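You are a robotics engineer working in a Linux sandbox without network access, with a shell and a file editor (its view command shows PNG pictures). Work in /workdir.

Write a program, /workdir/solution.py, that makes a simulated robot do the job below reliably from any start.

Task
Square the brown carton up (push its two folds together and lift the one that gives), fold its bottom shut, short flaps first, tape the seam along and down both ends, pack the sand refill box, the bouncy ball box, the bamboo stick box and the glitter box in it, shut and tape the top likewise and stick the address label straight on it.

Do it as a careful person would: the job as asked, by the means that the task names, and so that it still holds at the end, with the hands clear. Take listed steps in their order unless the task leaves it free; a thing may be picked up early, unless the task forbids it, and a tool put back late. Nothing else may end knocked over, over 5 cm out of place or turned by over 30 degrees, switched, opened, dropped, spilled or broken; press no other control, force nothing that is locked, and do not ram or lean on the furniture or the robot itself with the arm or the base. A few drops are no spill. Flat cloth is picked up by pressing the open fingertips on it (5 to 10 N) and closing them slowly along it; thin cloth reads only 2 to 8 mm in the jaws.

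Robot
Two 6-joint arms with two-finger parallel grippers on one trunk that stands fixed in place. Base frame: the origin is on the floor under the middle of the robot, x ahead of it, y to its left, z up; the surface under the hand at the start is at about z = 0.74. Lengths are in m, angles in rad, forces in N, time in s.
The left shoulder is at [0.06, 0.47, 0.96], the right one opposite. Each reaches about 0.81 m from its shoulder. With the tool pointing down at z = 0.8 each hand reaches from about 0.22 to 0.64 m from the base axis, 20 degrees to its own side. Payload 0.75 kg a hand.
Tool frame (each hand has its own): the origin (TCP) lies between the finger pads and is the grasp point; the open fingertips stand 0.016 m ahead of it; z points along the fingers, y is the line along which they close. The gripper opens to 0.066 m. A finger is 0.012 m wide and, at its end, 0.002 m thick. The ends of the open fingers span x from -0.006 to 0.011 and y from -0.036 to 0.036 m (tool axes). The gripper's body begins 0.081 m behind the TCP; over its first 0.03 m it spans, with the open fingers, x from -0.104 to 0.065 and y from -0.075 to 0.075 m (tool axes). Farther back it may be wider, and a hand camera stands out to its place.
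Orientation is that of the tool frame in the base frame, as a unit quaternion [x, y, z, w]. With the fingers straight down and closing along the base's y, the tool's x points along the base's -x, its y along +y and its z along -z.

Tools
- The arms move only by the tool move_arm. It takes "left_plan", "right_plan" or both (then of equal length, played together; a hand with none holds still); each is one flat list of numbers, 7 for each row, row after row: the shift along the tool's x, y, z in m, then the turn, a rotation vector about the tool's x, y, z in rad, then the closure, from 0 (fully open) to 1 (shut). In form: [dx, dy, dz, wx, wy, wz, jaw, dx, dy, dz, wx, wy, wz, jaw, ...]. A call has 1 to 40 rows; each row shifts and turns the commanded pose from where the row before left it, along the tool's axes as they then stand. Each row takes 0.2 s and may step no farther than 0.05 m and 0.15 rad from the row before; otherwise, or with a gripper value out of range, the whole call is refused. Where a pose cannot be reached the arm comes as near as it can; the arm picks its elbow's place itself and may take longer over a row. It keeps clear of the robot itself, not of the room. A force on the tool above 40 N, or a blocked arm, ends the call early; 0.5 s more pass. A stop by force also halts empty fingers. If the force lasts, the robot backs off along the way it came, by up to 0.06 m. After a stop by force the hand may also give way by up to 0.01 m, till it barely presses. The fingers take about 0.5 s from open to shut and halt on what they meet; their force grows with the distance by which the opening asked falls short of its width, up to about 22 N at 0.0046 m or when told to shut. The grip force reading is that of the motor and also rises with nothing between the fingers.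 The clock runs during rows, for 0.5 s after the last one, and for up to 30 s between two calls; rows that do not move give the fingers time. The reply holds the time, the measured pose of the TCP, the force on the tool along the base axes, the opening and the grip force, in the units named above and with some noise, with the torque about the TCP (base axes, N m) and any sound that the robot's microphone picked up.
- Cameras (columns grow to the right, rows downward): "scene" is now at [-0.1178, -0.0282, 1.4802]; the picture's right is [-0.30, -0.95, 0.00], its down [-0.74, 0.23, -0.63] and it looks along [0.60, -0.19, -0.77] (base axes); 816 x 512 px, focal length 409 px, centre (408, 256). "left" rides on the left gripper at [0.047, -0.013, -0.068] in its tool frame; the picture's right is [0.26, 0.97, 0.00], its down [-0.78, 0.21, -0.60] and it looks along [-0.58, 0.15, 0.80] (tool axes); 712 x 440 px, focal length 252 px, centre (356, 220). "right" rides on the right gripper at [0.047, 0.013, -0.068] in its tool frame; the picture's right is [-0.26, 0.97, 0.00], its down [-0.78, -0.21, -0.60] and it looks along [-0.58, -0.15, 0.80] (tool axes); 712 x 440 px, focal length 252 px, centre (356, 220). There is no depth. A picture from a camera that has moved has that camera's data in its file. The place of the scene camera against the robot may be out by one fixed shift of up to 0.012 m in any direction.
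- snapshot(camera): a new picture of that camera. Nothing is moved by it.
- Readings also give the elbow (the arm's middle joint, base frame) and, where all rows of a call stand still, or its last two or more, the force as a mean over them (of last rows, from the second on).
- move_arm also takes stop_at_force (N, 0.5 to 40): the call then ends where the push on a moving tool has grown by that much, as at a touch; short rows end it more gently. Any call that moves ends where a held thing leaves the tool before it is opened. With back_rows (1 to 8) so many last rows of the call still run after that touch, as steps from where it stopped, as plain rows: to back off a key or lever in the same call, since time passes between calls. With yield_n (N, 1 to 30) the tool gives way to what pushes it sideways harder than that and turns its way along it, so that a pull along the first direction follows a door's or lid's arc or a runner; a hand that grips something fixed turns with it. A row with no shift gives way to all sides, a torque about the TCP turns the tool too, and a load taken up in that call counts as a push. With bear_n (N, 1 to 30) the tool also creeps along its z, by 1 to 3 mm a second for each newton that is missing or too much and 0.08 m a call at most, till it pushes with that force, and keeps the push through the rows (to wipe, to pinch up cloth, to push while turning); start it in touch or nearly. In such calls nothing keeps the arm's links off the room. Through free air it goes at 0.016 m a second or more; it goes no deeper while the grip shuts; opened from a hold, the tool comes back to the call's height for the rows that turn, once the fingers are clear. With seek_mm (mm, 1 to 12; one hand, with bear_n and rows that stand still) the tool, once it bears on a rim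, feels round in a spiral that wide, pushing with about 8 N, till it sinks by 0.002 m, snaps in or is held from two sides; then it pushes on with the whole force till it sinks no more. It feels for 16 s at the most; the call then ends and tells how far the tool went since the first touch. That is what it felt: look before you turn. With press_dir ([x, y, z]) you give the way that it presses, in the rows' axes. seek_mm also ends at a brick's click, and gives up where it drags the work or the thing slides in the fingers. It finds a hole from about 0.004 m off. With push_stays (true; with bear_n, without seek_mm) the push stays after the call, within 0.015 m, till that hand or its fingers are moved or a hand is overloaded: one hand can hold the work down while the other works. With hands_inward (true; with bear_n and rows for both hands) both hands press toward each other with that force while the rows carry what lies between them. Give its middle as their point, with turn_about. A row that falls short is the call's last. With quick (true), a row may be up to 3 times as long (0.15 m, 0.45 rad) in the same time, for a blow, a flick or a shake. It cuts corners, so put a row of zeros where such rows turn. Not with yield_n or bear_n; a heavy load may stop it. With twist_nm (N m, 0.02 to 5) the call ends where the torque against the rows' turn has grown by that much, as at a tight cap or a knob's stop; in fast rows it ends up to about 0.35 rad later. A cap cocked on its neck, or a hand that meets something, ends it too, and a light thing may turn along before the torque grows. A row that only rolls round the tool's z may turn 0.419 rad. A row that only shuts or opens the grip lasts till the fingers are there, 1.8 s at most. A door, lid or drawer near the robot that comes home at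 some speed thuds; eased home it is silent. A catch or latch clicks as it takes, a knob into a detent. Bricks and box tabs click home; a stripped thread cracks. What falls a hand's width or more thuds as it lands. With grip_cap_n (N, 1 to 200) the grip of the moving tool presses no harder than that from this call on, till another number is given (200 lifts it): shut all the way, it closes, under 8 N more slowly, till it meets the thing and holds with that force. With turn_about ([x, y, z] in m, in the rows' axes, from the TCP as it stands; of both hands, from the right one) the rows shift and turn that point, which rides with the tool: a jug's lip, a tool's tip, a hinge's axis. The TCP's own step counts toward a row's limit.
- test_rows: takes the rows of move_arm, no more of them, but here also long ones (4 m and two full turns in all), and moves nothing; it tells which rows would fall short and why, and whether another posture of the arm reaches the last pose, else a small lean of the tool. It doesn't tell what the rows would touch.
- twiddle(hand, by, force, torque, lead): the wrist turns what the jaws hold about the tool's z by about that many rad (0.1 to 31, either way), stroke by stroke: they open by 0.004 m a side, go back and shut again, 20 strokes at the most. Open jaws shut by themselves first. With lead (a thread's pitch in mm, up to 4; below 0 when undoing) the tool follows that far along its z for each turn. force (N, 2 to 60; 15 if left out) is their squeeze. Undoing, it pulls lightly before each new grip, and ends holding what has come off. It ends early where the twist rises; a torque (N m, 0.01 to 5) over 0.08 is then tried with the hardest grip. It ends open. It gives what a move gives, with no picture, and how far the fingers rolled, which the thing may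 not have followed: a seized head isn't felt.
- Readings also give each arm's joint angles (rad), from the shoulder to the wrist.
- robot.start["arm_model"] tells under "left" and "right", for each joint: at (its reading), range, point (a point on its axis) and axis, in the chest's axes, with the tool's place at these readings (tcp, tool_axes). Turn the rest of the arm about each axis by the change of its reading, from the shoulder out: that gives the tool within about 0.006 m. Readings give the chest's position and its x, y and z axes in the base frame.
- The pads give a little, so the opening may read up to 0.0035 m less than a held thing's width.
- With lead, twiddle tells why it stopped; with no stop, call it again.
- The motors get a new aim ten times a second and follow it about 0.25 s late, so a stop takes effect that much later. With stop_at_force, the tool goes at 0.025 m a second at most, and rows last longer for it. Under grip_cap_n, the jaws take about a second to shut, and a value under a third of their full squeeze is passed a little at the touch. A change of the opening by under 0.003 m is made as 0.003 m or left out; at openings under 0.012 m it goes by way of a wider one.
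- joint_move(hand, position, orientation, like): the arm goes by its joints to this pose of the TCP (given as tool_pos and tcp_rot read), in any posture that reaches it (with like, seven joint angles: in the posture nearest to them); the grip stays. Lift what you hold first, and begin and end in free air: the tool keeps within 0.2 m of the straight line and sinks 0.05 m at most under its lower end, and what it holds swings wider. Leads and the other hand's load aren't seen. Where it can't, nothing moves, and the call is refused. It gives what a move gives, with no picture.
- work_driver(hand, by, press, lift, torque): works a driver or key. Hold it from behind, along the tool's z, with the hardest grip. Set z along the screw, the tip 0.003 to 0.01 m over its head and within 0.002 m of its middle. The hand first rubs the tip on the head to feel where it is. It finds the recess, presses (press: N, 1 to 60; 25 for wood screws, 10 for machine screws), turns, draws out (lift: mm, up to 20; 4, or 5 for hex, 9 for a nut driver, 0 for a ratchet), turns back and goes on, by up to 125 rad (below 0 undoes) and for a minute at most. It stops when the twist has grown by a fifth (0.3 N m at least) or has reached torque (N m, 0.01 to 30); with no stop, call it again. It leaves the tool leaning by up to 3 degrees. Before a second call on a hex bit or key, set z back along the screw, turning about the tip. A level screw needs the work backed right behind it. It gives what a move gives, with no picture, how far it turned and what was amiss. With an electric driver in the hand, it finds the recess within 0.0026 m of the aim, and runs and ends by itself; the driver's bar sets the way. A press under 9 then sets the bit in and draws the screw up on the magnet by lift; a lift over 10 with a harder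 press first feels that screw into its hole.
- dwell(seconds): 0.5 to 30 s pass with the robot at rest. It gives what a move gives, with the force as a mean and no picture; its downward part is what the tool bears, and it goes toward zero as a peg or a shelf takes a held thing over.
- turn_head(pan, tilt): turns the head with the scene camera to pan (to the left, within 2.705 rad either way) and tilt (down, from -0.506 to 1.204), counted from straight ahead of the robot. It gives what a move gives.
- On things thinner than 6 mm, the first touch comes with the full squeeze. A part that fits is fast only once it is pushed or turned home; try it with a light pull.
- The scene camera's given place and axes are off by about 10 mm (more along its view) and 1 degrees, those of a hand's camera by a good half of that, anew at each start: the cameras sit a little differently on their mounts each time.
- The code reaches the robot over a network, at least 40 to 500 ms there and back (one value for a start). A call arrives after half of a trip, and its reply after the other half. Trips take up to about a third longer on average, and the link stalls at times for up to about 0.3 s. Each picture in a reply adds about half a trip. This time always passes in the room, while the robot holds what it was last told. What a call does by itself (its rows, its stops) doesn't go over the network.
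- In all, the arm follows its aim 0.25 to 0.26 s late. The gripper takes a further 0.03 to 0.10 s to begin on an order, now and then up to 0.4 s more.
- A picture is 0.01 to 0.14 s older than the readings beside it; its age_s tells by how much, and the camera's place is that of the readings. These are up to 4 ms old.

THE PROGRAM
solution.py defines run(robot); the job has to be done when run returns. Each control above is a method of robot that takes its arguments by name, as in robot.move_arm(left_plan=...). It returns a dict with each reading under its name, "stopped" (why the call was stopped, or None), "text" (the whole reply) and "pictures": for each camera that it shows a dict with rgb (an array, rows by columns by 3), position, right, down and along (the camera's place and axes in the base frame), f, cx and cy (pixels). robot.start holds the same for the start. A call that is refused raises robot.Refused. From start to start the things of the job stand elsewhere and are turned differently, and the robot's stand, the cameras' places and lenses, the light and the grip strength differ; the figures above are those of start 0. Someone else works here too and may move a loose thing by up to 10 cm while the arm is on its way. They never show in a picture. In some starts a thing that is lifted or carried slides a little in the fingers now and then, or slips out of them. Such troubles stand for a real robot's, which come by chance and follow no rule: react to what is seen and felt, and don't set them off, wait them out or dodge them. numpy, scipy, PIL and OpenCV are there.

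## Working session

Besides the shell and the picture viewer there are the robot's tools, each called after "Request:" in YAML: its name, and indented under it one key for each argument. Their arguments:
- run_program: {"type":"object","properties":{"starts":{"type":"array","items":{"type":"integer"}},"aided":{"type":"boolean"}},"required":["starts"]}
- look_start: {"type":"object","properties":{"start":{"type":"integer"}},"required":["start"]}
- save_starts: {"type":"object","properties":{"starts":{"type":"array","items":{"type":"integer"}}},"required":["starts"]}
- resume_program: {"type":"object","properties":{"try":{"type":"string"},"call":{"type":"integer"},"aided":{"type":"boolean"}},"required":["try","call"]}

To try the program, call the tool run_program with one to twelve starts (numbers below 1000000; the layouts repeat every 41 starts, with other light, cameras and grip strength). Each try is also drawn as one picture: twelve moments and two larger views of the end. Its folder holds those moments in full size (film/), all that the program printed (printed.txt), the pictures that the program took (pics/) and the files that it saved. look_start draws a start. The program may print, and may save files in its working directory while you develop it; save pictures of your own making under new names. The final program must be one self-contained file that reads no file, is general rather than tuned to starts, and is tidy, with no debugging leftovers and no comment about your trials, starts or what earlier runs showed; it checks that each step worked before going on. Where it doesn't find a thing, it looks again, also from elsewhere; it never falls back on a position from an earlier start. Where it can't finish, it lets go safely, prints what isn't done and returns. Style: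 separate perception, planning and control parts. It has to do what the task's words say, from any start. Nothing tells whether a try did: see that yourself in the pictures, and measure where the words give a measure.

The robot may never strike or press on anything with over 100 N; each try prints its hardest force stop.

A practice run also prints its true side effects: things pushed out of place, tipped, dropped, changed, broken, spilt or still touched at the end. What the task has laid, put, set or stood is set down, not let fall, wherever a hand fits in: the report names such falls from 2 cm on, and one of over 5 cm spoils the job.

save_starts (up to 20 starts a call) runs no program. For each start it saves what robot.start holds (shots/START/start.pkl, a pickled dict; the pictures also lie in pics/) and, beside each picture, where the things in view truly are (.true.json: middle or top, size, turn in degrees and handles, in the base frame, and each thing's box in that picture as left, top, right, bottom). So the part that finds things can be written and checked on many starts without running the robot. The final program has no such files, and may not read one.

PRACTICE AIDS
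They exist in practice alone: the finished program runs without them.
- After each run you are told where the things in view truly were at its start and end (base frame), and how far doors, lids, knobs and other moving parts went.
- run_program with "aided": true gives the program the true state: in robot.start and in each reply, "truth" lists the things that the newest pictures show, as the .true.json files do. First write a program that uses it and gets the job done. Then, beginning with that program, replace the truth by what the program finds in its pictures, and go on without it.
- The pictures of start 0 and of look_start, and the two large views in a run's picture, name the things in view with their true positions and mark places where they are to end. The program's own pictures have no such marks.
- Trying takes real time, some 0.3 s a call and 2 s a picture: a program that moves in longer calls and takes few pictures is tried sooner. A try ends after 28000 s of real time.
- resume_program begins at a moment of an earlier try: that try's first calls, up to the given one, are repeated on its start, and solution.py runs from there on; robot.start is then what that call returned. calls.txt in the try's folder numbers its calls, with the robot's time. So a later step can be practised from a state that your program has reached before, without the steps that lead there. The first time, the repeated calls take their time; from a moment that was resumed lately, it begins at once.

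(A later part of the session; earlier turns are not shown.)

```bash
cd /workdir; cat src/plan.py src/ways.py
```

```text
# -------------------------------------------------- planning: ways of the arms

HAND_BALLS = np.array(
    [[0, s * y, z, r] for s in (1, -1) for y, z, r in ((0.033, 0.012, 0.004), (0.04, -0.03, 0.018), (0.055, -0.10, 0.024))]
    + [[0, 0, 0.012, 0.004], [0, 0, -0.105, 0.03], [0, 0, -0.15, 0.036], [0, 0, -0.2, 0.042],
       [0.05, 0, -0.08, 0.018], [-0.05, 0, -0.105, 0.022], [-0.082, 0, -0.11, 0.028]])
FINGERTIPS = [0, 3, 6]
SINGULAR = 0.22
STIFFNESS = vec(200, 200, 300, 60, 60, 20)


def arm_balls(hand, q, load=None):
    """Balls (x, y, z, radius) that cover the hand, what it holds, and the forearm."""
    T, elbow, wrist, _ = chain(hand, q)
    own = HAND_BALLS if load is None else np.vstack([HAND_BALLS, load])
    forearm = [[*(wrist + (elbow - wrist) * s), 0.04] for s in (0.25, 0.5, 0.75, 1)]
    return np.vstack([np.column_stack([apply(T, own[:, :3]), own[:, 3]]), forearm])


def distances(balls, blocks):
    """The distance of each ball from the nearest obstacle."""
    local = balls[:, :3] @ blocks[:, :3, :3].transpose(0, 2, 1) + blocks[:, None, :3, 3]
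    out = np.abs(local) - blocks[:, None, 3, :3]
    return (np.linalg.norm(np.maximum(out, 0), axis=2) + np.minimum(out.max(axis=2), 0)).min(axis=0) - balls[:, 3]


def clearance(points, blocks):
    points = np.reshape(points, (-1, 3))
    return distances(np.column_stack([points, np.zeros(len(points))]), blocks).min()


def separation(a, b):
    return (np.linalg.norm(a[:, None, :3] - b[None, :, :3], axis=2) - a[:, None, 3] - b[None, :, 3]).min()


def ease(way):
    """How well postures keep from the joints' ends, the straight wrist and the stretched elbow: 1 is ample."""
    q = np.atleast_2d(way)
    return min((q - JOINT_LOW).min() / 0.2, (JOINT_HIGH - q).min() / 0.2, (np.abs(q[:, 4]).min() - 0.15) / 0.2,
               (q[:, 2].min() - 0.5) / 0.5)


def follow(hand, poses, q):
    """Joint angles along a close run of poses, beginning at q; None if the arm cannot follow."""
    way = [q]
    for T in poses:
        q = inverse(hand, T, way[-1])
        if q is None or np.abs(q - way[-1]).max() > 0.8 or q[4] * way[-1][4] < 0:
            return None
        way.append(q)
    return way


def rate(hand, poses, blocks):
    """Merit (1 is ample, 0 is just possible) and first joint angles of each posture that can follow the poses."""
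    if not all(postures(hand, T) for T in poses):
        return []
    run, found = through(poses, 0.04, 0.16), []
    for q in postures(hand, poses[0]):
        way = follow(hand, run, q)
        if way is not None:
            balls = np.array([arm_balls(hand, q) for q in way])
            balls[:, FINGERTIPS, 3] -= 0.012
            found.append((min(ease(way), distances(balls.reshape(-1, 4), blocks).min() / 0.02, 1.0), way[0]))
    return found


def choose(hand, options, blocks, near=None):
    """The best of the options (key, poses), listed by preference, as (merit, key, first joint angles)."""
    best, best_worth = (-np.inf, None, None), -np.inf
    for i, (key, poses) in enumerate(options):
        handicap = 0.5 * i / max(len(options), 8)
        if 1 - handicap <= best_worth:
            break
        for merit, q in rate(hand, poses, blocks):
            detour = 0 if near is None else 0.02 * np.abs(q - near).sum() + 0.1 * (q[4] * near[4] < 0)
            worth = merit - handicap - detour - (merit <= 0)
            if worth > best_worth:
                best, best_worth = (merit, key, q), worth
    return best


def between(corners, step=0.07):
    """Joint angles along straight lines in joint space."""
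    return [corners[0]] + [a + (b - a) * s for a, b in zip(corners, corners[1:])
                           for s in np.linspace(0, 1, 2 + int(np.abs(b - a).max() / step))[1:]]


def free_way(hand, start, goal, blocks, other, load=None, wanted=0.025):
    """Corners of a joint path that keeps clear of the obstacles and of the other arm's balls."""
    def room(q):
        balls = arm_balls(hand, q, load)
        return min(distances(balls, blocks).min(), separation(balls, other) - 0.01)

    def raised(q, by):
        return np.clip(q + by * vec(0, -1, 0.25, 0, 0, 0), JOINT_LOW + 0.05, JOINT_HIGH - 0.05)

    def risen(q, by):
        if by == 0:
            return q
        way = follow(hand, steps(forward(hand, q), shifted(forward(hand, q), by * EZ)), q)
        return way[-1] if way and ease(way[-1]) > 0 else raised(q, 2.2 * by)

    ends = room(start), room(goal)
    best = (-np.inf, None)
    for a, b, c in sorted(product((0, 0.06, 0.14), (0, 0.06, 0.14), (0, 0.3, 0.7)), key=lambda k: np.dot(k, (1, 1, 0.4))):
        first, last = risen(start, a), risen(goal, b)
        middle = [raised((first + last) / 2, c)]
        if start[4] * goal[4] < 0:
            middle = [np.r_[middle[0][:4], (SINGULAR + 0.05) * np.sign(q[4]), middle[0][5]] for q in (start, goal)]
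        corners = [start, first, *middle, last, goal]
        way = np.array(between(corners))
        moved = [np.abs(way - q).max(axis=1) for q in (start, goal)]
        needed = np.minimum(wanted, np.minimum(ends[0] + 0.04 * moved[0], ends[1] + 0.04 * moved[1]) - 0.004)
        spare = min(room(q) - n for q, n in zip(way, needed))
        best = max(best, (spare, corners), key=lambda k: k[0])
        if spare >= 0:
            break
    if best[0] < -0.02:
        raise Trouble(f"there is no free way for the {hand} arm")
    return best[1]


def pushing(hand, q, point, force):
    """The aim with which a point of the tool, held up at posture q, pushes with a force."""
    T, elbow, wrist, joint_axes = chain(hand, q)
    levers = apply(T, point) - np.array([SHOULDER[hand]] * 2 + [elbow] + [wrist] * 3)
    return q + np.cross(joint_axes, levers) @ force / STIFFNESS


# ------------------------------------------------ planning: poses of the hands

PARKING = [level(x, y, STAND, np.pi / 2) for x, y in product((-0.015, 0.07), (-0.052, 0.052))]
STACKS = [(SAND, 1), (BALL, -1), (BAMBOO, 1), (GLITTER, -1)]
WALL = LONG + BOARD
OVER_BENT = 133
EDGE_ENDS = [np.arange(8) ^ bit for bit in (1, 2, 4)]


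def aside(q):
    """A posture out of the way and out of the picture, with the wrist much as it is at q."""
    return vec(0, -0.45, 2.15, q[3], np.sign(q[4]) * np.clip(abs(q[4]), 0.5, 1.3), q[5])


def at(p, R, point=(0, 0, TIP)):
    """The tool pose that puts a point of the tool, by default between the fingertips, at p."""
    return pose(np.asarray(p, float) - R @ point, R)


def leaning(toward, tilt, camera):
    """Axes of a tool that points down but for a lean, with its camera facing a given way."""
    z = -EZ * np.cos(rad(tilt)) - unit(toward) * np.sin(rad(tilt))
    return axes(z, cross(z, camera))


def lifted(T, by):
    return shifted(T, by * EZ)


def backed(T, by):
    return T @ pose((0, 0, -by))


def best_merit(hand, poses, blocks):
    return max((merit for merit, _ in rate(hand, poses, blocks)), default=-1.0)


def balls_in_hand(held, balls):
    return np.column_stack([apply(inv(held), balls[:, :3]), balls[:, 3]])


def box_balls(box):
    return np.array([[x * box.size[0] / 4, 0, 0, 0.022] for x in (-1, 1)])


def box_grips(box, leans, rolls=(0,)):
    """Grips across a box's width: the tool's pose on the lying box, and on the box once the pads have aligned it."""
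    spot = vec(0, 0, box.size[2] / 2 - 0.018)
    for roll, lean, half in product(rolls, leans, (0, np.pi)):
        R = leaning(EX, lean, EX)
        yield at(spot, rot_z(half) @ rot_x(rad(roll)) @ R), at(spot, R)


def plan_transfer(box, hands, grips, spots, pick_blocks, place_blocks):
    """The best way to take a box to one of the spots, as (merit, hand, grip, held, spot)."""
    best, best_worth = None, -np.inf
    for i, ((grip, held), hand) in enumerate(product(grips, hands)):
        if 1 - 0.02 * i <= best_worth:
            break
        taken = box.frame @ grip
        merit = best_merit(hand, [lifted(taken, 0.07), taken], pick_blocks)
        for spot in spots:
            if merit - 0.02 * i > best_worth:
                put = lifted(spot, box.size[2] / 2) @ held
                both = min(merit, best_merit(hand, [lifted(put, 0.08), put], place_blocks))
                if both - 0.02 * i > best_worth:
                    best, best_worth = (both, hand, grip, held, spot), both - 0.02 * i
    return best


def flat_outline(ground):
    s = np.linspace(-1, 1, 15)[:, None]
    rim = np.vstack([sign * e + s * f for sign in (1, -1) for e, f in ((EX, EY), (EY, EX))])
    return apply(ground, rim * (HIGH + FLAP, LONG + WIDE + BOARD, 0) + (0, -WIDE, 0.005))


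def drag_runs(grounds):
    """Options for pressing open fingers on the flat carton and sliding it through the given places."""
    way = [grounds[0]] + through(grounds, 0.02, 0.08)
    for tilt, toward, yaw in product((0, 25), (1, -1), (0, np.pi, np.pi / 2, -np.pi / 2)):
        if tilt or toward > 0:
            press = at((0, -0.09, 2 * BOARD), rot_z(yaw) @ leaning(toward * EX, tilt, EX))
            run = [ground @ press for ground in way]
            yield run, [lifted(run[0], 0.05), *run[::3], run[-1], lifted(run[-1], 0.05)]


def poke(ground, hand, y, z, tilt=17):
    """Open fingertips against a fold of the lying carton."""
    out = SIDE[hand] * EY
    if hand == "left":
        return ground @ at((0, y + 0.0115, z), leaning(out, tilt, out), (0.006, 0, TIP))
    return ground @ at((0, y, z), leaning(out, tilt, out), (-0.006, 0, TIP))


def bend(ground, skew, out=0.0):
    """The right hand at the upper right fold of the lying carton, opened by `skew` degrees."""
    s = rad(skew)
    return poke(ground, "right", -WALL - 2 * WIDE * np.cos(s) - out, 2 * WIDE * np.sin(s) - 0.0105)


def pin(ground, x, z):
    """Shut fingers on the flap that lies on the table."""
    toward = vec(-0.94, 0.34, 0)
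    return ground @ at((x, 0.02, z), leaning(toward, 43, toward))


def squeeze_runs(ground):
    left, right = partial(poke, ground, "left"), partial(poke, ground, "right")
    return ([left(0.113, 0.06), left(0.111, 0), left(0.1, 0, 40), left(0.13, 0.03, 35)],
            [right(-0.26, 0.06), right(-0.256, 0.005), right(-0.21, 0.005), bend(ground, 40), bend(ground, 80)])


def bending_way(room, ground, skew):
    """Places and skews through which the lying carton is bent; it slides aside where it would meet the feeder."""
    def room_at(slide):
        corners = Carton.lying_on(ground @ pose(-slide * EY), rad(OVER_BENT)).panels()
        return clearance([corners + s * (corners[:, k] - corners) for s in (0.25, 0.5, 0.75, 1) for k in EDGE_ENDS], blocks)

    blocks = np.array(room.feeder_blocks())
    slide = best_place(room_at, np.linspace(0, 0.09, 7), 0.012)[1]
    return [(ground @ pose(-slide * np.interp(s, (skew, max(100, skew + 10)), (0, 1)) * EY), s) for s in np.linspace(skew, OVER_BENT, 9)]


def bending_runs(way):
    (first, skew), (last, _) = way[0], way[-1]
    return ([pin(first, -0.134, 0.04), pin(first, -0.108, 0.018), pin(first, -0.108, 0), pin(last, -0.108, 0)],
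            [bend(first, skew, 0.025)] + [bend(*stage) for stage in way[4::4]])


def squeeze_merit(room, ground):
    blocks, outline = room.blocks("carton", "table"), flat_outline(ground)
    merit = min(clearance(outline, blocks) / 0.015, 1 + room.inside_table(outline) / 0.03)
    for hand, run in zip(HANDS * 2, squeeze_runs(ground) + bending_runs(bending_way(room, ground, 30))):
        if merit > 0:
            merit = min(merit, best_merit(hand, run, blocks))
    return merit


def best_place(merit_of, places, enough=0.7):
    """The first of the places that is good enough, or else the best."""
    best = (-np.inf, None)
    for place in places:
        best = max(best, (merit_of(place), place), key=lambda k: k[0])
        if best[0] >= enough:
            break
    return best


def places_round(x, y, z, yaw, spans):
    """Level frames round a preferred one, the nearest first."""
    grid = sorted(product((0, 1, -1, 2, -2), repeat=3), key=lambda k: np.dot(k, k))
    return [level(x + i * spans[0], y + j * spans[1], z, rad(yaw + k * spans[2])) for i, j, k in grid]


def drag_way(room, start, goal):
    """Places through which the flat carton passes the other things with the most room."""
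    blocks = room.blocks("carton", "table")

    def room_along(grounds):
        return min(clearance(flat_outline(ground), blocks) for ground in through(grounds, 0.02, 0.1))

    ways = [[start, goal]]
    for s, dx, dy in product((0.5, 0.15, 0.85), (0, -0.03, -0.06), (0, 0.04, -0.04, 0.08)):
        ways.append([start, shifted(pose(blend(start, goal, 0.5)[:3, 3], blend(start, goal, s)[:3, :3]), (dx, dy, 0)), goal])
    enough = min(0.01, clearance(flat_outline(start), blocks) - 0.002)
    return best_place(room_along, ways, enough)[1]


class Clamp:
    """One hand's part in carrying the carton between open fingertips on its end walls.

    The way lists (carton, share of the way that is done). `roll` turns the hand about the carton's length, away from
    its +z end, and `leans` tilt it toward that side, from the start to the end.
    """

    SQUEEZE = {"left": 0.005, "right": 0.014}

    def __init__(self, hand, way, height, roll, flip, *leans):
        up = rot_x(rad(roll)) @ EZ

        def hold(carton, share, out):
            b, s = rad(np.interp(share, np.linspace(0, 1, len(leans)), leans)), SIDE[hand]
            wall = carton.frame @ pose((s * LONG, 0, height), rot_z(carton.skew - np.pi / 2))
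            R = axes(-s * EX * np.cos(b) - up * np.sin(b), flip * cross(EX, up))
            return wall @ at((s * (BOARD + max(out, 0) + 0.006 * abs(np.sin(b))), 0, 0), R), s * min(out, 0) * carton.frame[:3, 0]

        self.before = [shifted(*hold(*way[0], out)) for out in (0.032, 0.012)]
        self.run = [shifted(*hold(*stage, -self.SQUEEZE[hand])) for stage in way]
        self.after = [shifted(*hold(*way[-1], out)) for out in (0.012, 0.035)]

    def option(self):
        return self, [self.before[0], *self.run[::2], self.after[1]]


def clamps(way, height, left, right):
    """Each hand's options for a carry; `left` and `right` list (roll, flip, leans)."""
    return {hand: [Clamp(hand, way, height, *kind).option() for kind in kinds] for hand, kinds in zip(HANDS, (left, right))}


def staged(frames, skews):
    """A close run through four frames, each with the share that is done of the way from the second to the third."""
    rise, cross_over, sink = (steps(A, B, 0.02, 0.08) for A, B in zip(frames, frames[1:]))
    way = ([(T, 0) for T in frames[:1] + rise] + [(T, (i + 1) / len(cross_over)) for i, T in enumerate(cross_over)]
           + [(T, 1) for T in sink])
    return [(Carton(T, np.interp(share, (0, 1), skews)), share) for T, share in way]


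def standing_up(carton, place):
    frame, goal = carton.frame, level(*place[:2, 3], ON_FLAPS + 0.001, yaw_of(place))
    way = staged([frame, lifted(frame, ON_FLAPS + 0.031 - frame[2, 3]), lifted(goal, 0.03), goal], (carton.skew, np.pi / 2))
    return clamps(way, 0, [(50, 1, 26, 24, 40), (50, 1, 46, 46, 52), (230, 1, -28, -20, -46)],
                  [(-50, 1, -40, 40, 40), (-50, 1, -52, 40, 40), (130, 1, 46, -8, -32)])


def turning_over(carton, place):
    depth = 0.033
    first, last = carton.frame @ pose((0, 0, -depth)), level(*place[:2, 3], ON_BOTTOM + depth + 0.002, yaw_of(place))
    way = []
    for s in np.linspace(0, 1, 45):
        share = np.clip((s - 0.15) / 0.7, 0, 1)
        axis = blend(first, last, share)
        axis[2, 3] = np.interp(s, (0, 0.15, 0.4, 0.6, 0.85, 1),
                               (first[2, 3], first[2, 3] + 0.04, 0.905, 0.905, last[2, 3] + 0.04, last[2, 3]))
        way.append((Carton(axis @ pose(R=rot_x(-np.pi * np.clip((s - 0.1) / 0.8, 0, 1))) @ pose((0, 0, depth))), share))
    return clamps(way, -depth, [(0, 1, 34, 6, -28), (0, 1, 34, 30, -38)], [(0, 1, 46, 38, -24), (0, 1, 40, 25, -30)])


LEVEL_CLAMPS = [(0, flip, lean) for lean, flip in product((45, 35, 55), (1, -1))]


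def sliding(carton, place, height):
    frame, goal = carton.frame, level(*place[:2, 3], carton.frame[2, 3], yaw_of(place))
    way = staged([frame, lifted(frame, 0.003), lifted(goal, 0.003), goal], (carton.skew, np.pi / 2))
    return clamps(way, height, LEVEL_CLAMPS, LEVEL_CLAMPS)


def shearing(carton, place, beyond, rows):
    """Skew the standing carton beyond square, keep it so for some rows, and set it square at the place."""
    def at_skew(frame, skew):
        return Carton(lifted(frame, 0.003) @ pose(R=rot_z(-0.6 * (skew - np.pi / 2))), skew)

    bent = at_skew(place, np.pi / 2 + beyond)
    keys = [carton, Carton(lifted(carton.frame, 0.003), carton.skew), bent, at_skew(place, np.pi / 2), Carton(place)]
    way = [carton]
    for a, b in zip(keys, keys[1:]):
        n = max(len(steps(a.frame, b.frame, 0.02, 0.08)), int(np.ceil(abs(b.skew - a.skew) / 0.1)))
        way += [Carton(blend(a.frame, b.frame, s), a.skew + s * (b.skew - a.skew)) for s in np.arange(1, n + 1) / n]
        way += [b] * rows * (b is bent)
    return clamps([(stage, 0) for stage in way], 0, LEVEL_CLAMPS, LEVEL_CLAMPS)


def on_flap(out, half, drop, angle, radius, off):
    """A point beside a flap folded by `angle`: `radius` from its hinge and `off` outside it (rim frame)."""
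    f = rad(angle)
    return out * (half - radius * np.sin(f) + off * np.cos(f)) + EZ * (radius * np.cos(f) + off * np.sin(f) - drop)


def push_short(rim, hand, angle):
    out = SIDE[hand] * EX
    radius = np.interp(angle, (0, 50, 90, 110), (0.047, 0.04, 0.034, 0.03))
    return rim @ at(on_flap(out, LONG, BOARD, angle, radius, 0.0075), leaning(out, 35, -out))


def hold_shorts(rim, yaw, angle):
    """The right hand with one open fingertip on its short flap and the other over the far one."""
    p = on_flap(-EX, LONG, BOARD, angle, 0.06, 0.002) + 0.04 * EY
    return rim @ at(p, leaning(EY, 3, rot_z(rad(yaw)) @ -EY), (0, 0.035, TIP))


def press_short(rim, angle, y=-0.04):
    """The left hand, open round the far long flap, with its inner fingertip on its short flap."""
    return rim @ at(on_flap(EX, LONG, BOARD, angle, 0.038, 0.009) + (y - 0.033) * EY, leaning(EX, 65, EX))


def on_far_hinge(rim, angle):
    return rim @ pose((0, -WIDE - BOARD / 2, 0), rot_x(-rad(angle)))


def pinch_far(rim, angle):
    """The left hand on the near end of the far long flap."""
    return on_far_hinge(rim, angle) @ pose((0.078, 0, 0.047), leaning(EX, 68, EX))


def push_near(rim, yaw, angle):
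    """The right hand on the outside of the near long flap."""
    p = on_flap(EY, WIDE + BOARD / 2, 0, angle, 0.055 - 0.0001 * angle, 0.008) - 0.02 * EX
    return rim @ at(p, leaning((-0.8, 1, 0), 36, rot_z(rad(yaw)) @ -EY))


def spread_far(rim, angle):
    """The left hand on the upper edge of the far long flap."""
    return on_far_hinge(rim, angle) @ at((0.03, 0, 0.049), leaning(EX, 55, EX))


def spread_near(rim, angle):
    """The right hand's shut fingers on the inside of the near long flap."""
    return rim @ at(on_flap(EY, WIDE + BOARD / 2, 0, angle, 0.052, -0.005) - 0.035 * EX, leaning((-1, -0.7, 0), 38, EX))


def spreading_runs(rim, far_angle=0):
    far, own = partial(spread_far, rim), partial(spread_near, rim)
    return ([backed(far(far_angle), 0.07), far(far_angle), far(-53), backed(far(-25), 0.07)],
            [lifted(own(35), 0.06), own(35), own(-60)])


def hold_longs(rim, z, x=0.06, y=0.0):
    return rim @ at((x, y, z), leaning(EX, 66, EX))


def hold_beside_seam(rim, z):
    toward = vec(0.5, -1, 0)
    return rim @ at((0.016, -0.054, z), leaning(toward, 52, -toward))


GUN_GRIP = pose((0.05, 0, 0.003), axes((np.sin(rad(40)), 0, -np.cos(rad(40))), -EY))
TAPE_DOWN, ON_WALL, ON_TOP = -0.047, WALL + ROLLER_RADIUS, BOARD / 2 + ROLLER_RADIUS
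TAPE_KEYS = [(-0.15, -0.03, -55), (-ON_WALL, TAPE_DOWN, -55), (-ON_WALL, 0.012, -52), (-0.09, ON_TOP, 0), (0.02, ON_TOP, 10),
             (0.095, ON_TOP, 22), (0.128, 0.012, 62), (ON_WALL, TAPE_DOWN, 62), (0.15, TAPE_DOWN, 40), (0.17, 0.08, 30)]


def gun_at(rim, x, z, pitch, y=0.0):
    """The gun's frame with its roller at (x, y, z) over the seam, tipped along the seam by `pitch`."""
    c, s = np.cos(rad(pitch)), np.sin(rad(pitch))
    ahead, side = -EZ * c - EX * s, EZ * s - EX * c
    return rim @ at((x, y, z), np.column_stack([ahead, side, cross(ahead, side)]), ROLLER)


def standing_merit(room, place, runs):
    """How well the carton stands at a place, and the hands can make the runs (hand, poses) there."""
    blocks, corners = room.blocks("carton", "gun"), apply(place, CORNERS * (WALL, WIDE + BOARD, HIGH))
    merit = min(1.7 + room.inside_table(corners) / 0.03, clearance(corners, room.blocks("carton", "table")) / 0.02)
    for hand, poses in runs:
        if merit > 0:
            merit = min(merit, best_merit(hand, poses, blocks))
    return merit


def shutting_merit(room, place):
    rim = lifted(place, HIGH)
    runs = [("right", [gun_at(rim, *key) @ GUN_GRIP for key in TAPE_KEYS]),
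            ("left", [hold_beside_seam(rim, 0)]), ("left", [hold_longs(rim, 0)]),
            ("left", [press_short(rim, 35), press_short(rim, 106)] + [pinch_far(rim, angle) for angle in (-25, 25, 68)])]
    runs += [(hand, [push_short(rim, hand, angle) for angle in (-25, 60, 125)]) for hand in HANDS]
    return standing_merit(room, place, runs)


def packing_merit(room, place):
    rim = lifted(place, HIGH)
    merit = standing_merit(room, place, list(zip(HANDS, spreading_runs(rim))))
    if merit > 0:
        for hand, options in turning_over(room.carton, place).items():
            merit = min(merit, choose(hand, options, room.blocks("carton"))[0])
    return merit


def pinching(yaw, pitch, flip):
    """Axes of a tool that points along x, but for its yaw and its pitch, with one finger over the other."""
    return rot_z(rad(yaw)) @ axes((np.cos(rad(pitch)), 0, -np.sin(rad(pitch))), flip * EZ)


def peeling_run(feeder, yaw, pitch, flip):
    """From before the label's overhanging end, onto it, and away with it."""
    keys = ((-0.035, 0.012), (-0.015, 0), (0.013, 0), (-0.02, 0.015), (-0.07, 0.05), (-0.09, 0.11))
    return [feeder @ at((x - LABEL_HALF[0], 0, z), pinching(yaw, pitch, flip)) for x, z in keys]


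def laying_run(rim, yaw, flip):
    """The hand that lays the label along the seam, its free end first."""
    keys = ((0.03, 0.12, 15), (0.03, 0.07, 15), (0.042, 0.04, 22), (0.05, 0.02, 30), (0.053, 0.009, 35))
    return [rim @ at((x, 0, z), pinching(180 + yaw, pitch, flip)) for x, z, pitch in keys]


def dab(rim, x, z):
    return rim @ at((x, 0, z), leaning(-EX, 25, EX))
```

```bash
cd /workdir; cat src/ctl.py src/dev.py
```

```text
# ----------------------------------------------------------------- control

ROW_SHIFT, ROW_TURN, ROWS_PER_CALL = 0.048, 0.145, 40


def read_pose(reading, hand):
    return pose(reading[hand + "_tool_pos"], Rotation.from_quat(reading[hand + "_tcp_rot"]).as_matrix())


class Arm:
    """One arm: its calibration, and the lead that its commands need to make up for joint friction."""

    def __init__(self, hand, reading):
        self.hand = hand
        self.offset = np.zeros(6)
        self.command = read_pose(reading, hand)
        self.aim = joints_of(reading, hand)
        self.side = np.zeros(6)
        self.bias = np.zeros(6)
        self.load = None
        self.jaw = 0.0 if reading[hand + "_opening"] > 0.06 else 1.0

    def lag(self, q, side):
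        """Reading minus command of each joint when it has last moved to the given side."""
        T, elbow, wrist, _ = chain(self.hand, q)
        out = rot_z(q[0])[:, 0]
        moment = 9.81 * out @ (0.775 * elbow + 1.125 * wrist + 0.07 * T[:3, 2] - 1.9 * SHOULDER[self.hand])
        rising = vec(-3.5, -18 + 1.2 * moment, -10, -1, 0, -4)
        falling = vec(2.5, 4.3 * moment - 1, 4.5, 7, 9, 3.5)
        return 0.0005 * ((1 + side) * rising + (1 - side) * falling) + self.bias

    def lead(self, q):
        """The pose to command so that the joints truly come to q."""
        self.side = np.clip(self.side + (q - self.aim) / 0.002, -1, 1)
        self.aim = q
        return forward(self.hand, q - self.offset - self.lag(q, self.side))


class Rig:
    """Both arms, moved by true poses in the base frame."""

    def __init__(self, robot):
        self.robot = robot
        self.reading = robot.start if "left_tool_pos" in robot.start else robot.dwell(seconds=0.5)
        self.arms = {h: Arm(h, self.reading) for h in HANDS}
        self.sounds = ""

    def joints(self, hand):
        return joints_of(self.reading, hand) + self.arms[hand].offset

    def pose(self, hand):
        """Where the tool truly is."""
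        q = joints_of(self.reading, hand)
        return read_pose(self.reading, hand) @ inv(forward(hand, q)) @ forward(hand, self.joints(hand))

    def aim(self, hand):
        """Where the tool was last sent."""
        return forward(hand, self.arms[hand].aim)

    def force(self, hand):
        return np.array(self.reading[hand + "_force"])

    def opening(self, hand):
        return self.reading[hand + "_opening"]

    def heard(self, sound):
        """Whether the sound was heard since this was last asked."""
        found, self.sounds = sound in self.sounds, ""
        return found

    def wait(self, seconds):
        self.reading = self.robot.dwell(seconds=seconds)

    def set_offset(self, hand, offset):
        arm = self.arms[hand]
        arm.aim, arm.offset = arm.aim + offset - arm.offset, np.array(offset)

    def solve(self, hand, poses):
        """Joint angles along a run of poses."""
        q, out = self.arms[hand].aim, []
        for T in poses:
            q = inverse(hand, T, q, margin=0.0)
            if q is None:
                raise Trouble(f"the {hand} hand cannot reach {np.round(T[:3, 3], 2)}")
            out.append(q)
        return out

    def sweep(self, hand, *goals):
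        """Joint angles along straight lines in joint space through the goals."""
        q, out = self.arms[hand].aim, []
        for goal in goals:
            if np.abs(goal - q).max() < 1e-4 and out:
                continue
            fine = [forward(hand, q + (goal - q) * s) for s in np.linspace(0, 1, 13)]
            widest = np.max([gap(A, B) for A, B in zip(fine, fine[1:])], axis=0) * 12
            n = int(np.ceil(max(widest[0] / 0.042, widest[1] / 0.135, np.abs(goal - q).max() / 0.2, 1)))
            out += [q + (goal - q) * (i + 1) / n for i in range(n)]
            q = goal
        return out

    def play(self, left=None, right=None, **options):
        """Run joint paths, both together. Returns why the run was stopped, or None."""
        paths = {h: list(p) for h, p in zip(HANDS, (left, right)) if p is not None}
        n = max(map(len, paths.values()))
        last, rows = {h: self.arms[h].command for h in paths}, []
        for i in range(n):
            goal = {h: self.arms[h].lead(p[min(i, len(p) - 1)]) for h, p in paths.items()}
            parts = max(len(steps(last[h], goal[h], ROW_SHIFT, ROW_TURN)) for h in paths)
            rows += [{h: blend(last[h], goal[h], (k + 1) / parts) for h in paths} for k in range(parts)]
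            last = goal
        for i in range(0, len(rows), ROWS_PER_CALL):
            stopped = self._call(rows[i:i + ROWS_PER_CALL], options)
            if stopped:
                return stopped
        return None

    def _call(self, rows, options):
        plans, began = {}, {h: self.arms[h].command for h in rows[0]}
        for hand in began:
            arm, plan = self.arms[hand], []
            for row in rows:
                step = inv(arm.command) @ row[hand]
                plan += [*step[:3, 3], *turn_of(step[:3, :3]), arm.jaw]
                arm.command = row[hand]
            plans[hand + "_plan"] = [float(v) for v in plan]
        self.reading = self.robot.move_arm(**plans, **options)
        self.sounds += "".join(line for line in self.reading["text"].splitlines() if "heard" in line)
        stopped = self.reading["stopped"]
        behind = np.max([gap(read_pose(self.reading, h), self.arms[h].command) for h in began], axis=0)
        if not stopped and (behind[0] > 0.07 or behind[1] > 0.25):
            stopped = "the arm fell short"
        if stopped:
            for hand in began:
                self._resume(hand, [began[hand]] + [row[hand] for row in rows], "row's line" in stopped)
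        return stopped

    def _resume(self, hand, way, on_the_way):
        """Take up the command where a stop has left it."""
        arm, at = self.arms[hand], read_pose(self.reading, hand)
        arm.command = at
        if on_the_way:
            fine = [blend(A, B, s) for A, B in zip(way, way[1:]) for s in np.linspace(0, 1, 11)]
            arm.command = min(fine, key=lambda T: np.dot(gap(T, at), (1, 0.05)))
        arm.aim, arm.side = self.joints(hand), np.zeros(6)

    def go(self, left=None, right=None, shift=0.03, angle=0.12, **options):
        """Move in straight lines to a pose, or through a list of poses; both hands keep in step."""
        runs = {h: [self.aim(h)] + (T if isinstance(T, list) else [T]) for h, T in zip(HANDS, (left, right)) if T is not None}
        poses = {h: [] for h in runs}
        for i in range(1, min(map(len, runs.values()))):
            n = max(len(steps(run[i - 1], run[i], shift, angle)) for run in runs.values())
            for h, run in runs.items():
                poses[h] += [blend(run[i - 1], run[i], (k + 1) / n) for k in range(n)]
        return self.play(**{h: self.solve(h, run) for h, run in poses.items()}, **options)

    def travel(self, blocks, left=None, right=None):
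        """Take the arms to the given joint angles by ways that keep clear of the obstacles and of each other."""
        now, failure = {h: self.arms[h].aim for h in HANDS}, None
        goals = {h: q for h, q in zip(HANDS, (left, right)) if q is not None and np.abs(q - now[h]).max() > 1e-3}
        for order in (list(goals), list(goals)[::-1]):
            stand, ways = dict(now), {}
            try:
                for hand in order:
                    other = HANDS[hand == "left"]
                    ways[hand] = free_way(hand, now[hand], goals[hand], blocks,
                                          arm_balls(other, stand[other], self.arms[other].load), self.arms[hand].load)
                    stand[hand] = goals[hand]
                break
            except Trouble as why:
                ways, failure = None, why
        if ways is None:
            raise failure
        if len(ways) == 2 and all(now[h][4] * goals[h][4] > 0 for h in HANDS):
            paths = {h: self.sweep(h, *ways[h][1:]) for h in HANDS}
            together = [[arm_balls(h, paths[h][min(i, len(paths[h]) - 1)], self.arms[h].load) for h in HANDS]
                        for i in range(max(map(len, paths.values())))]
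            if min(separation(*pair) for pair in together) > min(0.03, separation(*together[-1]) - 0.005):
                return self._unhindered(self.play(**paths))
        for hand, corners in ways.items():
            if corners[0][4] * corners[-1][4] < 0:
                self._unhindered(self.play(**{hand: self.sweep(hand, *corners[1:3])}))
                self.jump(hand, corners[3])
                corners = corners[3:]
            self._unhindered(self.play(**{hand: self.sweep(hand, *corners[1:])}))

    @staticmethod
    def _unhindered(stopped):
        if stopped:
            raise Trouble("an arm was stopped on its way")

    def begin(self, blocks, work_blocks, options, goals):
        """Choose each hand's best option (key, poses), travel to its first pose and return the keys.

        `goals` holds joint angles for a hand that has no options.
        """
        keys, goals = {}, dict(goals)
        for hand, own in options.items():
            merit, keys[hand], goals[hand] = choose(hand, own, work_blocks, self.arms[hand].aim)
            if merit <= 0:
                raise Trouble(f"the {hand} hand cannot work at {np.round(own[0][1][-1][:3, 3], 2)}")
        self.travel(blocks, **goals)
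        return keys

    def press(self, hand, poses, point, force):
        """Follow a close run of poses while a point of the tool pushes with a force."""
        return self.play(**{hand: [pushing(hand, q, point, force) for q in self.solve(hand, poses)]})

    def jump(self, hand, q):
        """Let the robot take the arm by its joints to q, also into another posture."""
        arm = self.arms[hand]
        before, T = (arm.aim, arm.side), arm.lead(q)
        like = np.insert((q - arm.offset) * JOINT_SIGN[hand], 2, 0.0)
        try:
            self.reading = self.robot.joint_move(hand=hand, position=T[:3, 3].tolist(), like=like.tolist(),
                                                 orientation=Rotation.from_matrix(T[:3, :3]).as_quat().tolist())
        except self.robot.Refused as why:
            arm.aim, arm.side = before
            raise Trouble(f"the {hand} arm cannot change its posture: {why}")
        arm.command = T

    def settle(self, *hands, within=0.0015, tries=2):
        """In free air, bring the hands onto their aims and learn what the joints lag."""
        for _ in range(tries):
            paths = {}
            for hand in hands:
                arm, q = self.arms[hand], self.joints(hand)
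                if np.dot(gap(self.pose(hand), self.aim(hand)), (1, 0.05)) > within:
                    miss = arm.aim - q
                    arm.bias = np.clip(arm.bias - 0.7 * miss * (np.abs(arm.side) > 0.9), -0.012, 0.012)
                    arm.side = np.where(np.abs(miss) > 0.0015, np.sign(miss), arm.side)
                    paths[hand] = [arm.aim]
            if not paths:
                return
            self.play(**paths)

    def grip(self, left=None, right=None, **options):
        """Set the fingers' opening in m and wait for them."""
        paths = {}
        for hand, width in zip(HANDS, (left, right)):
            if width is not None:
                self.set_jaw(hand, width)
                paths[hand] = [self.arms[hand].aim] * 2
        return self.play(**paths, **options)

    def set_jaw(self, hand, width):
        """Set the fingers' opening in m for the next move."""
        self.arms[hand].jaw = float(np.clip(1 - width / JAW_SPAN, 0, 1))


# ================================================================ development only
import os, json, pickle, signal, threading, builtins, time, traceback
np.set_printoptions(precision=3, suppress=True, linewidth=200)
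MOCK = 'MOCK' in os.environ
CFG = dict(resume=None, stop=None, watch=3000, truth=True, verbose=(), keep=False, extra=False)
def print(*a, **k):
    if MOCK: builtins.print(*a, **k)
    else:
        with open('log.txt', 'a') as f: builtins.print(*a, **k, file=f)
import sys, types
if __name__ != 'solution':
    _m = sys.modules['solution'] = types.ModuleType('solution')
    for _k, _v in list(globals().items()):
        if isinstance(_v, type) and _v.__module__ == __name__: _v.__module__ = 'solution'; setattr(_m, _k, _v)
def watchdog(seconds):
    def bark(*a): raise SystemError('watchdog')
    signal.signal(signal.SIGALRM, bark); signal.alarm(int(seconds))
    t = threading.Timer(seconds + 30, lambda: os._exit(3)); t.daemon = True; t.start()
OFFS = {12: ((16,-1,-12,-50,15,25), (-14,0,-7,31,20,4)), 21: ((11,-9,5,-67,-28,-71), (8,-13,26,13,-66,30)), 24: ((-9,8,-17,41,20,-82), (-13,-4,1,24,4,24))}
def which(robot):
    p = vec(*robot.start['left_tool_pos'])
    for n in range(200):
        f = f'/workdir/shots/{n}/start.pkl'
        if os.path.exists(f) and np.linalg.norm(pickle.load(open(f, 'rb'))['left_tool_pos'] - p) < 0.002: return n
def mm(v): return '[' + ' '.join('%.0f' % x for x in np.ravel(v) * 1000) + ']'
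def nn(v): return '[' + ' '.join('%.0f' % x for x in np.ravel(v)) + ']'
def describe(c):
    F = c.frame
    return 'at%s yaw%.0f up%.2f th%.0f fl%s%s' % (mm(F[:3, 3]), deg(yaw_of(F)), F[2, 2], deg(c.skew), nn(c.flaps[0]), '' if np.abs(c.flaps[1]).max() < 4 or c.flaps[1].min() > 86 else nn(c.flaps[1]))
WALLS = ('left', 'front', 'right', 'back')
def true_carton(things, flipped=False, skew=None, flaps=None):
    D = {t['name']: t for t in things if t['name'].startswith('brown carton') and 'inside' not in t['name']}
    th = [t['now'] if 'back' not in k else 180 - t['now'] for k, t in D.items() if k.endswith('wall')]
    th = rad(th[0]) if th else skew
    fl = np.zeros((2, 4)) if flaps is None else np.array(flaps)
    if flipped: fl = fl[::-1][:, [0, 3, 2, 1]]
    names = []
    for k, w in enumerate(WALLS):
        names.append('brown carton' + ('' if w == 'front' else f' {w} wall'))
        for e, end in enumerate(('bottom', 'top')):
            names.append(f'brown carton {w} {end} flap')
            if names[-1] in D: fl[e, k] = D[names[-1]]['now']
    M = Carton(np.eye(4), th, fl).panels().mean(axis=1)
    P = np.array([m for m, n in zip(M, names) if n in D]); Q = np.array([D[n]['centre'] for n in names if n in D])
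    if len(P) < 3: return None
    R = Rotation.align_vectors(Q - Q.mean(0), P - P.mean(0))[0].as_matrix(); F = pose(Q.mean(0) - R @ P.mean(0), R)
    if F[2, 2] < -0.5: F, fl = F @ pose(R=rot_x(np.pi)), fl[::-1][:, [0, 3, 2, 1]]
    return Carton(F, th, fl)
def true_box(t):
    F = level(*t['centre'], rad(t['yaw'] + 90)); return Box(F, BOX_SIZES[t['name']])
def true_gun(t): return level(*t['handles'][0], rad(t['yaw']))
def true_label(t):
    yaw = wrap(rad(t['yaw'] + 90), np.pi); return level(*t['centre'], yaw)
class Spy:
    def __init__(s, robot): s.r, s.n, s.start, s.Refused, s.t, s.pics = robot, 0, robot.start, robot.Refused, robot.start.get('t', 0), 0
    def __getattr__(s, k):
        def call(**kw):
            s.n += 1
            o = getattr(s.r, k)(**kw); s.t = o.get('t', s.t); s.pics += k == 'snapshot'
            if k == 'snapshot' and not MOCK:
                pic = o['pictures'][kw['camera']]; job = s.job
                rec = dict(camera=kw['camera'], n=s.n, step=s.step, tag=[f.name for f in traceback.extract_stack()][-7:-1], reading={a: b for a, b in o.items() if a not in ('pictures', 'text')}, pic={a: b for a, b in pic.items() if a != 'rgb'},
                           room=job.room.__dict__, offsets={h: job.rig.arms[h].offset for h in HANDS}, jpg=cv2.imencode('.png', np.asarray(pic['rgb']))[1] if CFG['keep'] else None)
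                with open('looks.pkl', 'ab') as f: pickle.dump(rec, f)
            for l in o.get('text', '').split('\n'):
                if 'heard' in l: print('   t%.1f' % s.t, l)
            if o.get('stopped'): print('   t%.1f STOP' % s.t, o['stopped'][:110])
            return o
        return call
def hands(rig):
    return ' '.join('%s%se%sF%so%.0f' % (h[0], mm(apply(rig.pose(h), (0, 0, TIP))), mm(rig.pose(h)[:3, 3] - rig.aim(h)[:3, 3]), nn(rig.force(h)), rig.opening(h) * 1000) for h in HANDS)
class TruthEyes:
    def __init__(s, robot, rig, room): s.robot, s.rig, s.room, s.seen, s.flipped = robot, rig, room, {}, False
    def snap(s, c='scene'):
        o = s.robot.snapshot(camera=c); s.now = o.get('truth') or []; s.seen.update({t['name']: t for t in s.now}); return s.now
    def survey(s, stand_back):
        n = which(s.robot); room = s.room
        if not MOCK:
            for h, o in zip(HANDS, OFFS[n]): s.rig.set_offset(h, vec(*o) / 1000)
        s.seen = {t['name']: t for c in ('scene', 'left', 'right') for t in json.load(open(f'/workdir/shots/{n}/pics/000_{c}.true.json'))['things']}
        room.carton = true_carton(s.seen.values()); room.boxes = {n: true_box(s.seen[n]) for n in BOX_SIZES if n in s.seen}
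        room.feeder = true_label(s.seen['address label']); room.leaflet_front = 0.69
        room.carton = Carton.lying_on(level(*room.carton.ground()[:2, 3], TABLE, yaw_of(room.carton.ground())), room.carton.skew)
        stand_back()
        if not MOCK: s.robot.turn_head(pan=-0.15, tilt=1.0); s.snap()
        room.gun = true_gun(s.seen['red tape gun']) if 'red tape gun' in s.seen else level(0.38, min(-0.478, room.carton.frame[1, 3] - 0.3), GUN_Z, 0.1)
    def carton(s, skew=None):
        old = s.room.carton
        if MOCK:
            if skew is not None: s.room.carton = Carton.lying_on(old.ground(), skew)
            return s.room.carton
        if CFG['extra']: s.snap('left'); s.snap('right')
        c = true_carton(s.snap(), old.frame[2, 3] < ON_BOTTOM + 0.02 and old.frame[2, 2] > 0.5, old.skew, old.flaps)
        print('t%.0f' % s.robot.t, 'carton', describe(c), hands(s.rig))
        if c.frame[2, 2] > 0.95: c.frame = level(*c.frame[:3, 3], yaw_of(c.frame))
        elif abs(c.frame[2, 2]) < 0.1: c = Carton.lying_on(level(*c.ground()[:2, 3], TABLE, yaw_of(c.ground())), c.skew)
        s.room.carton = c; return c
    def box(s, name, camera='scene'):
        old = s.room.boxes[name]
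        if not MOCK and name in [t['name'] for t in s.snap(camera)]:
            b = true_box(s.seen[name])
            if gap(b.frame, old.frame)[1] > np.pi / 2: b.frame = b.frame @ level(0, 0, 0, np.pi)
            s.room.boxes[name] = b; print('t%.0f' % s.robot.t, name, mm(b.frame[:3, 3]), 'moved', mm(b.frame[:3, 3] - old.frame[:3, 3]), '%.0f' % deg(gap(b.frame, old.frame)[1]))
        return s.room.boxes[name]
    def gun(s, camera='scene'):
        if not MOCK: s.snap(camera); s.room.gun = true_gun(s.seen['red tape gun'])
        return s.room.gun
    def label(s):
        if not MOCK: s.snap('left')
        return s.room.feeder
    def grip_on_gun(s):
        if not MOCK:
            s.snap('right'); g = s.seen['red tape gun']; G = s.rig.pose('right') @ inv(GUN_GRIP)
            print('   gun in hand', mm(G[:3, :3].T @ (g['centre'] - apply(G, [0.0938, 0.0169, 0]))), mm(G[:3, :3].T @ (g['handles'][0] - G[:3, 3])))
        return GUN_GRIP
_roll = Taping.roll
def _logged_roll(s, *keys, **k):
    r = _roll(s, *keys, **k)
    if not MOCK: print('t%.0f' % s.rig.robot.t, 'roll', mm(s.key[:2]), nn(s.key[2:]), 'at', mm(s.where()), 'y%.0f sh%.0f' % (s.y * 1000, s.shift * 1000), 'F', nn(s.rig.force('right')), r)
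    return r
Taping.roll = _logged_roll
_play = Rig.play
def _logged_play(s, *a, **k):
    r = _play(s, *a, **k)
    if s.verbose and not MOCK:
        extra = ''
        if s.verbose > 1:
            o = s.robot.snapshot(camera='scene'); c = true_carton(o['truth'], False, np.pi / 2); extra = describe(c) if c else ''
            if s.robot.step == 14: extra = [(t['centre'], t['yaw'], t['tilt'], t['size']) for t in o['truth'] if t['name'] == 'address label']
        print('  t%.1f' % s.robot.t, hands(s), extra)
    return r
Rig.play, Rig.verbose = _logged_play, 0
_choose = choose
def run(robot):
    global Eyes
    watchdog(CFG['watch']); t0 = time.time()
    if CFG['truth']: Eyes = TruthEyes
    robot = Spy(robot); job = robot.job = Job(robot); todo = job.steps(); first = 0; saved = {}
    if CFG['resume'] and not MOCK:
        for run_name in CFG['resume']:
            D = pickle.load(open(f'/workdir/runs/{run_name}/states.pkl', 'rb'))
            miss = {i: abs(d['t'] - robot.t) + 100 * np.abs(d['q'] - joints_of(job.rig.reading, 'left')).max() for i, d in D.items()}
            first = min(miss, key=miss.get)
            if miss[first] < 3: break
        else: raise SystemError('no state')
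        saved = {i: d for i, d in D.items() if i <= first}; d = pickle.loads(D[first]['state']); robot.n = D[first]['n'] + robot.n
        for h in HANDS: job.rig.arms[h].__dict__.update(d['arms'][h])
        job.room.__dict__.update(d['room']); job.__dict__.update(d['job']); job.eyes.__dict__.update(d['eyes'])
    for i, (name, step) in enumerate(todo):
        if i < first: continue
        keep = lambda o, *skip: {k: v for k, v in o.__dict__.items() if k not in ('robot', 'rig', 'room', 'eyes')}
        if not MOCK:
            saved[i] = dict(t=robot.t, n=robot.n, q=joints_of(job.rig.reading, 'left'), state=pickle.dumps(dict(arms={h: a.__dict__ for h, a in job.rig.arms.items()}, room=job.room.__dict__, job=keep(job), eyes=keep(job.eyes))))
            pickle.dump(saved, open('states.pkl', 'wb'))
        print('## %d %s: t%.0f call %d pics %d real %.0f' % (i, name, robot.t, robot.n, robot.pics, time.time() - t0))
        if CFG['stop'] is not None and i >= CFG['stop']: return
        robot.step = i; job.rig.verbose = dict(CFG['verbose']).get(i, 0)
        try: step()
        except (Trouble, robot.Refused) as why:
            print('!! TROUBLE t%.0f' % robot.t, name, why, [f'{f.name}:{f.lineno}' for f in traceback.extract_tb(why.__traceback__)][1:]); return
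    print('## done t%.0f call %d real %.0f' % (robot.t, robot.n, time.time() - t0))
```

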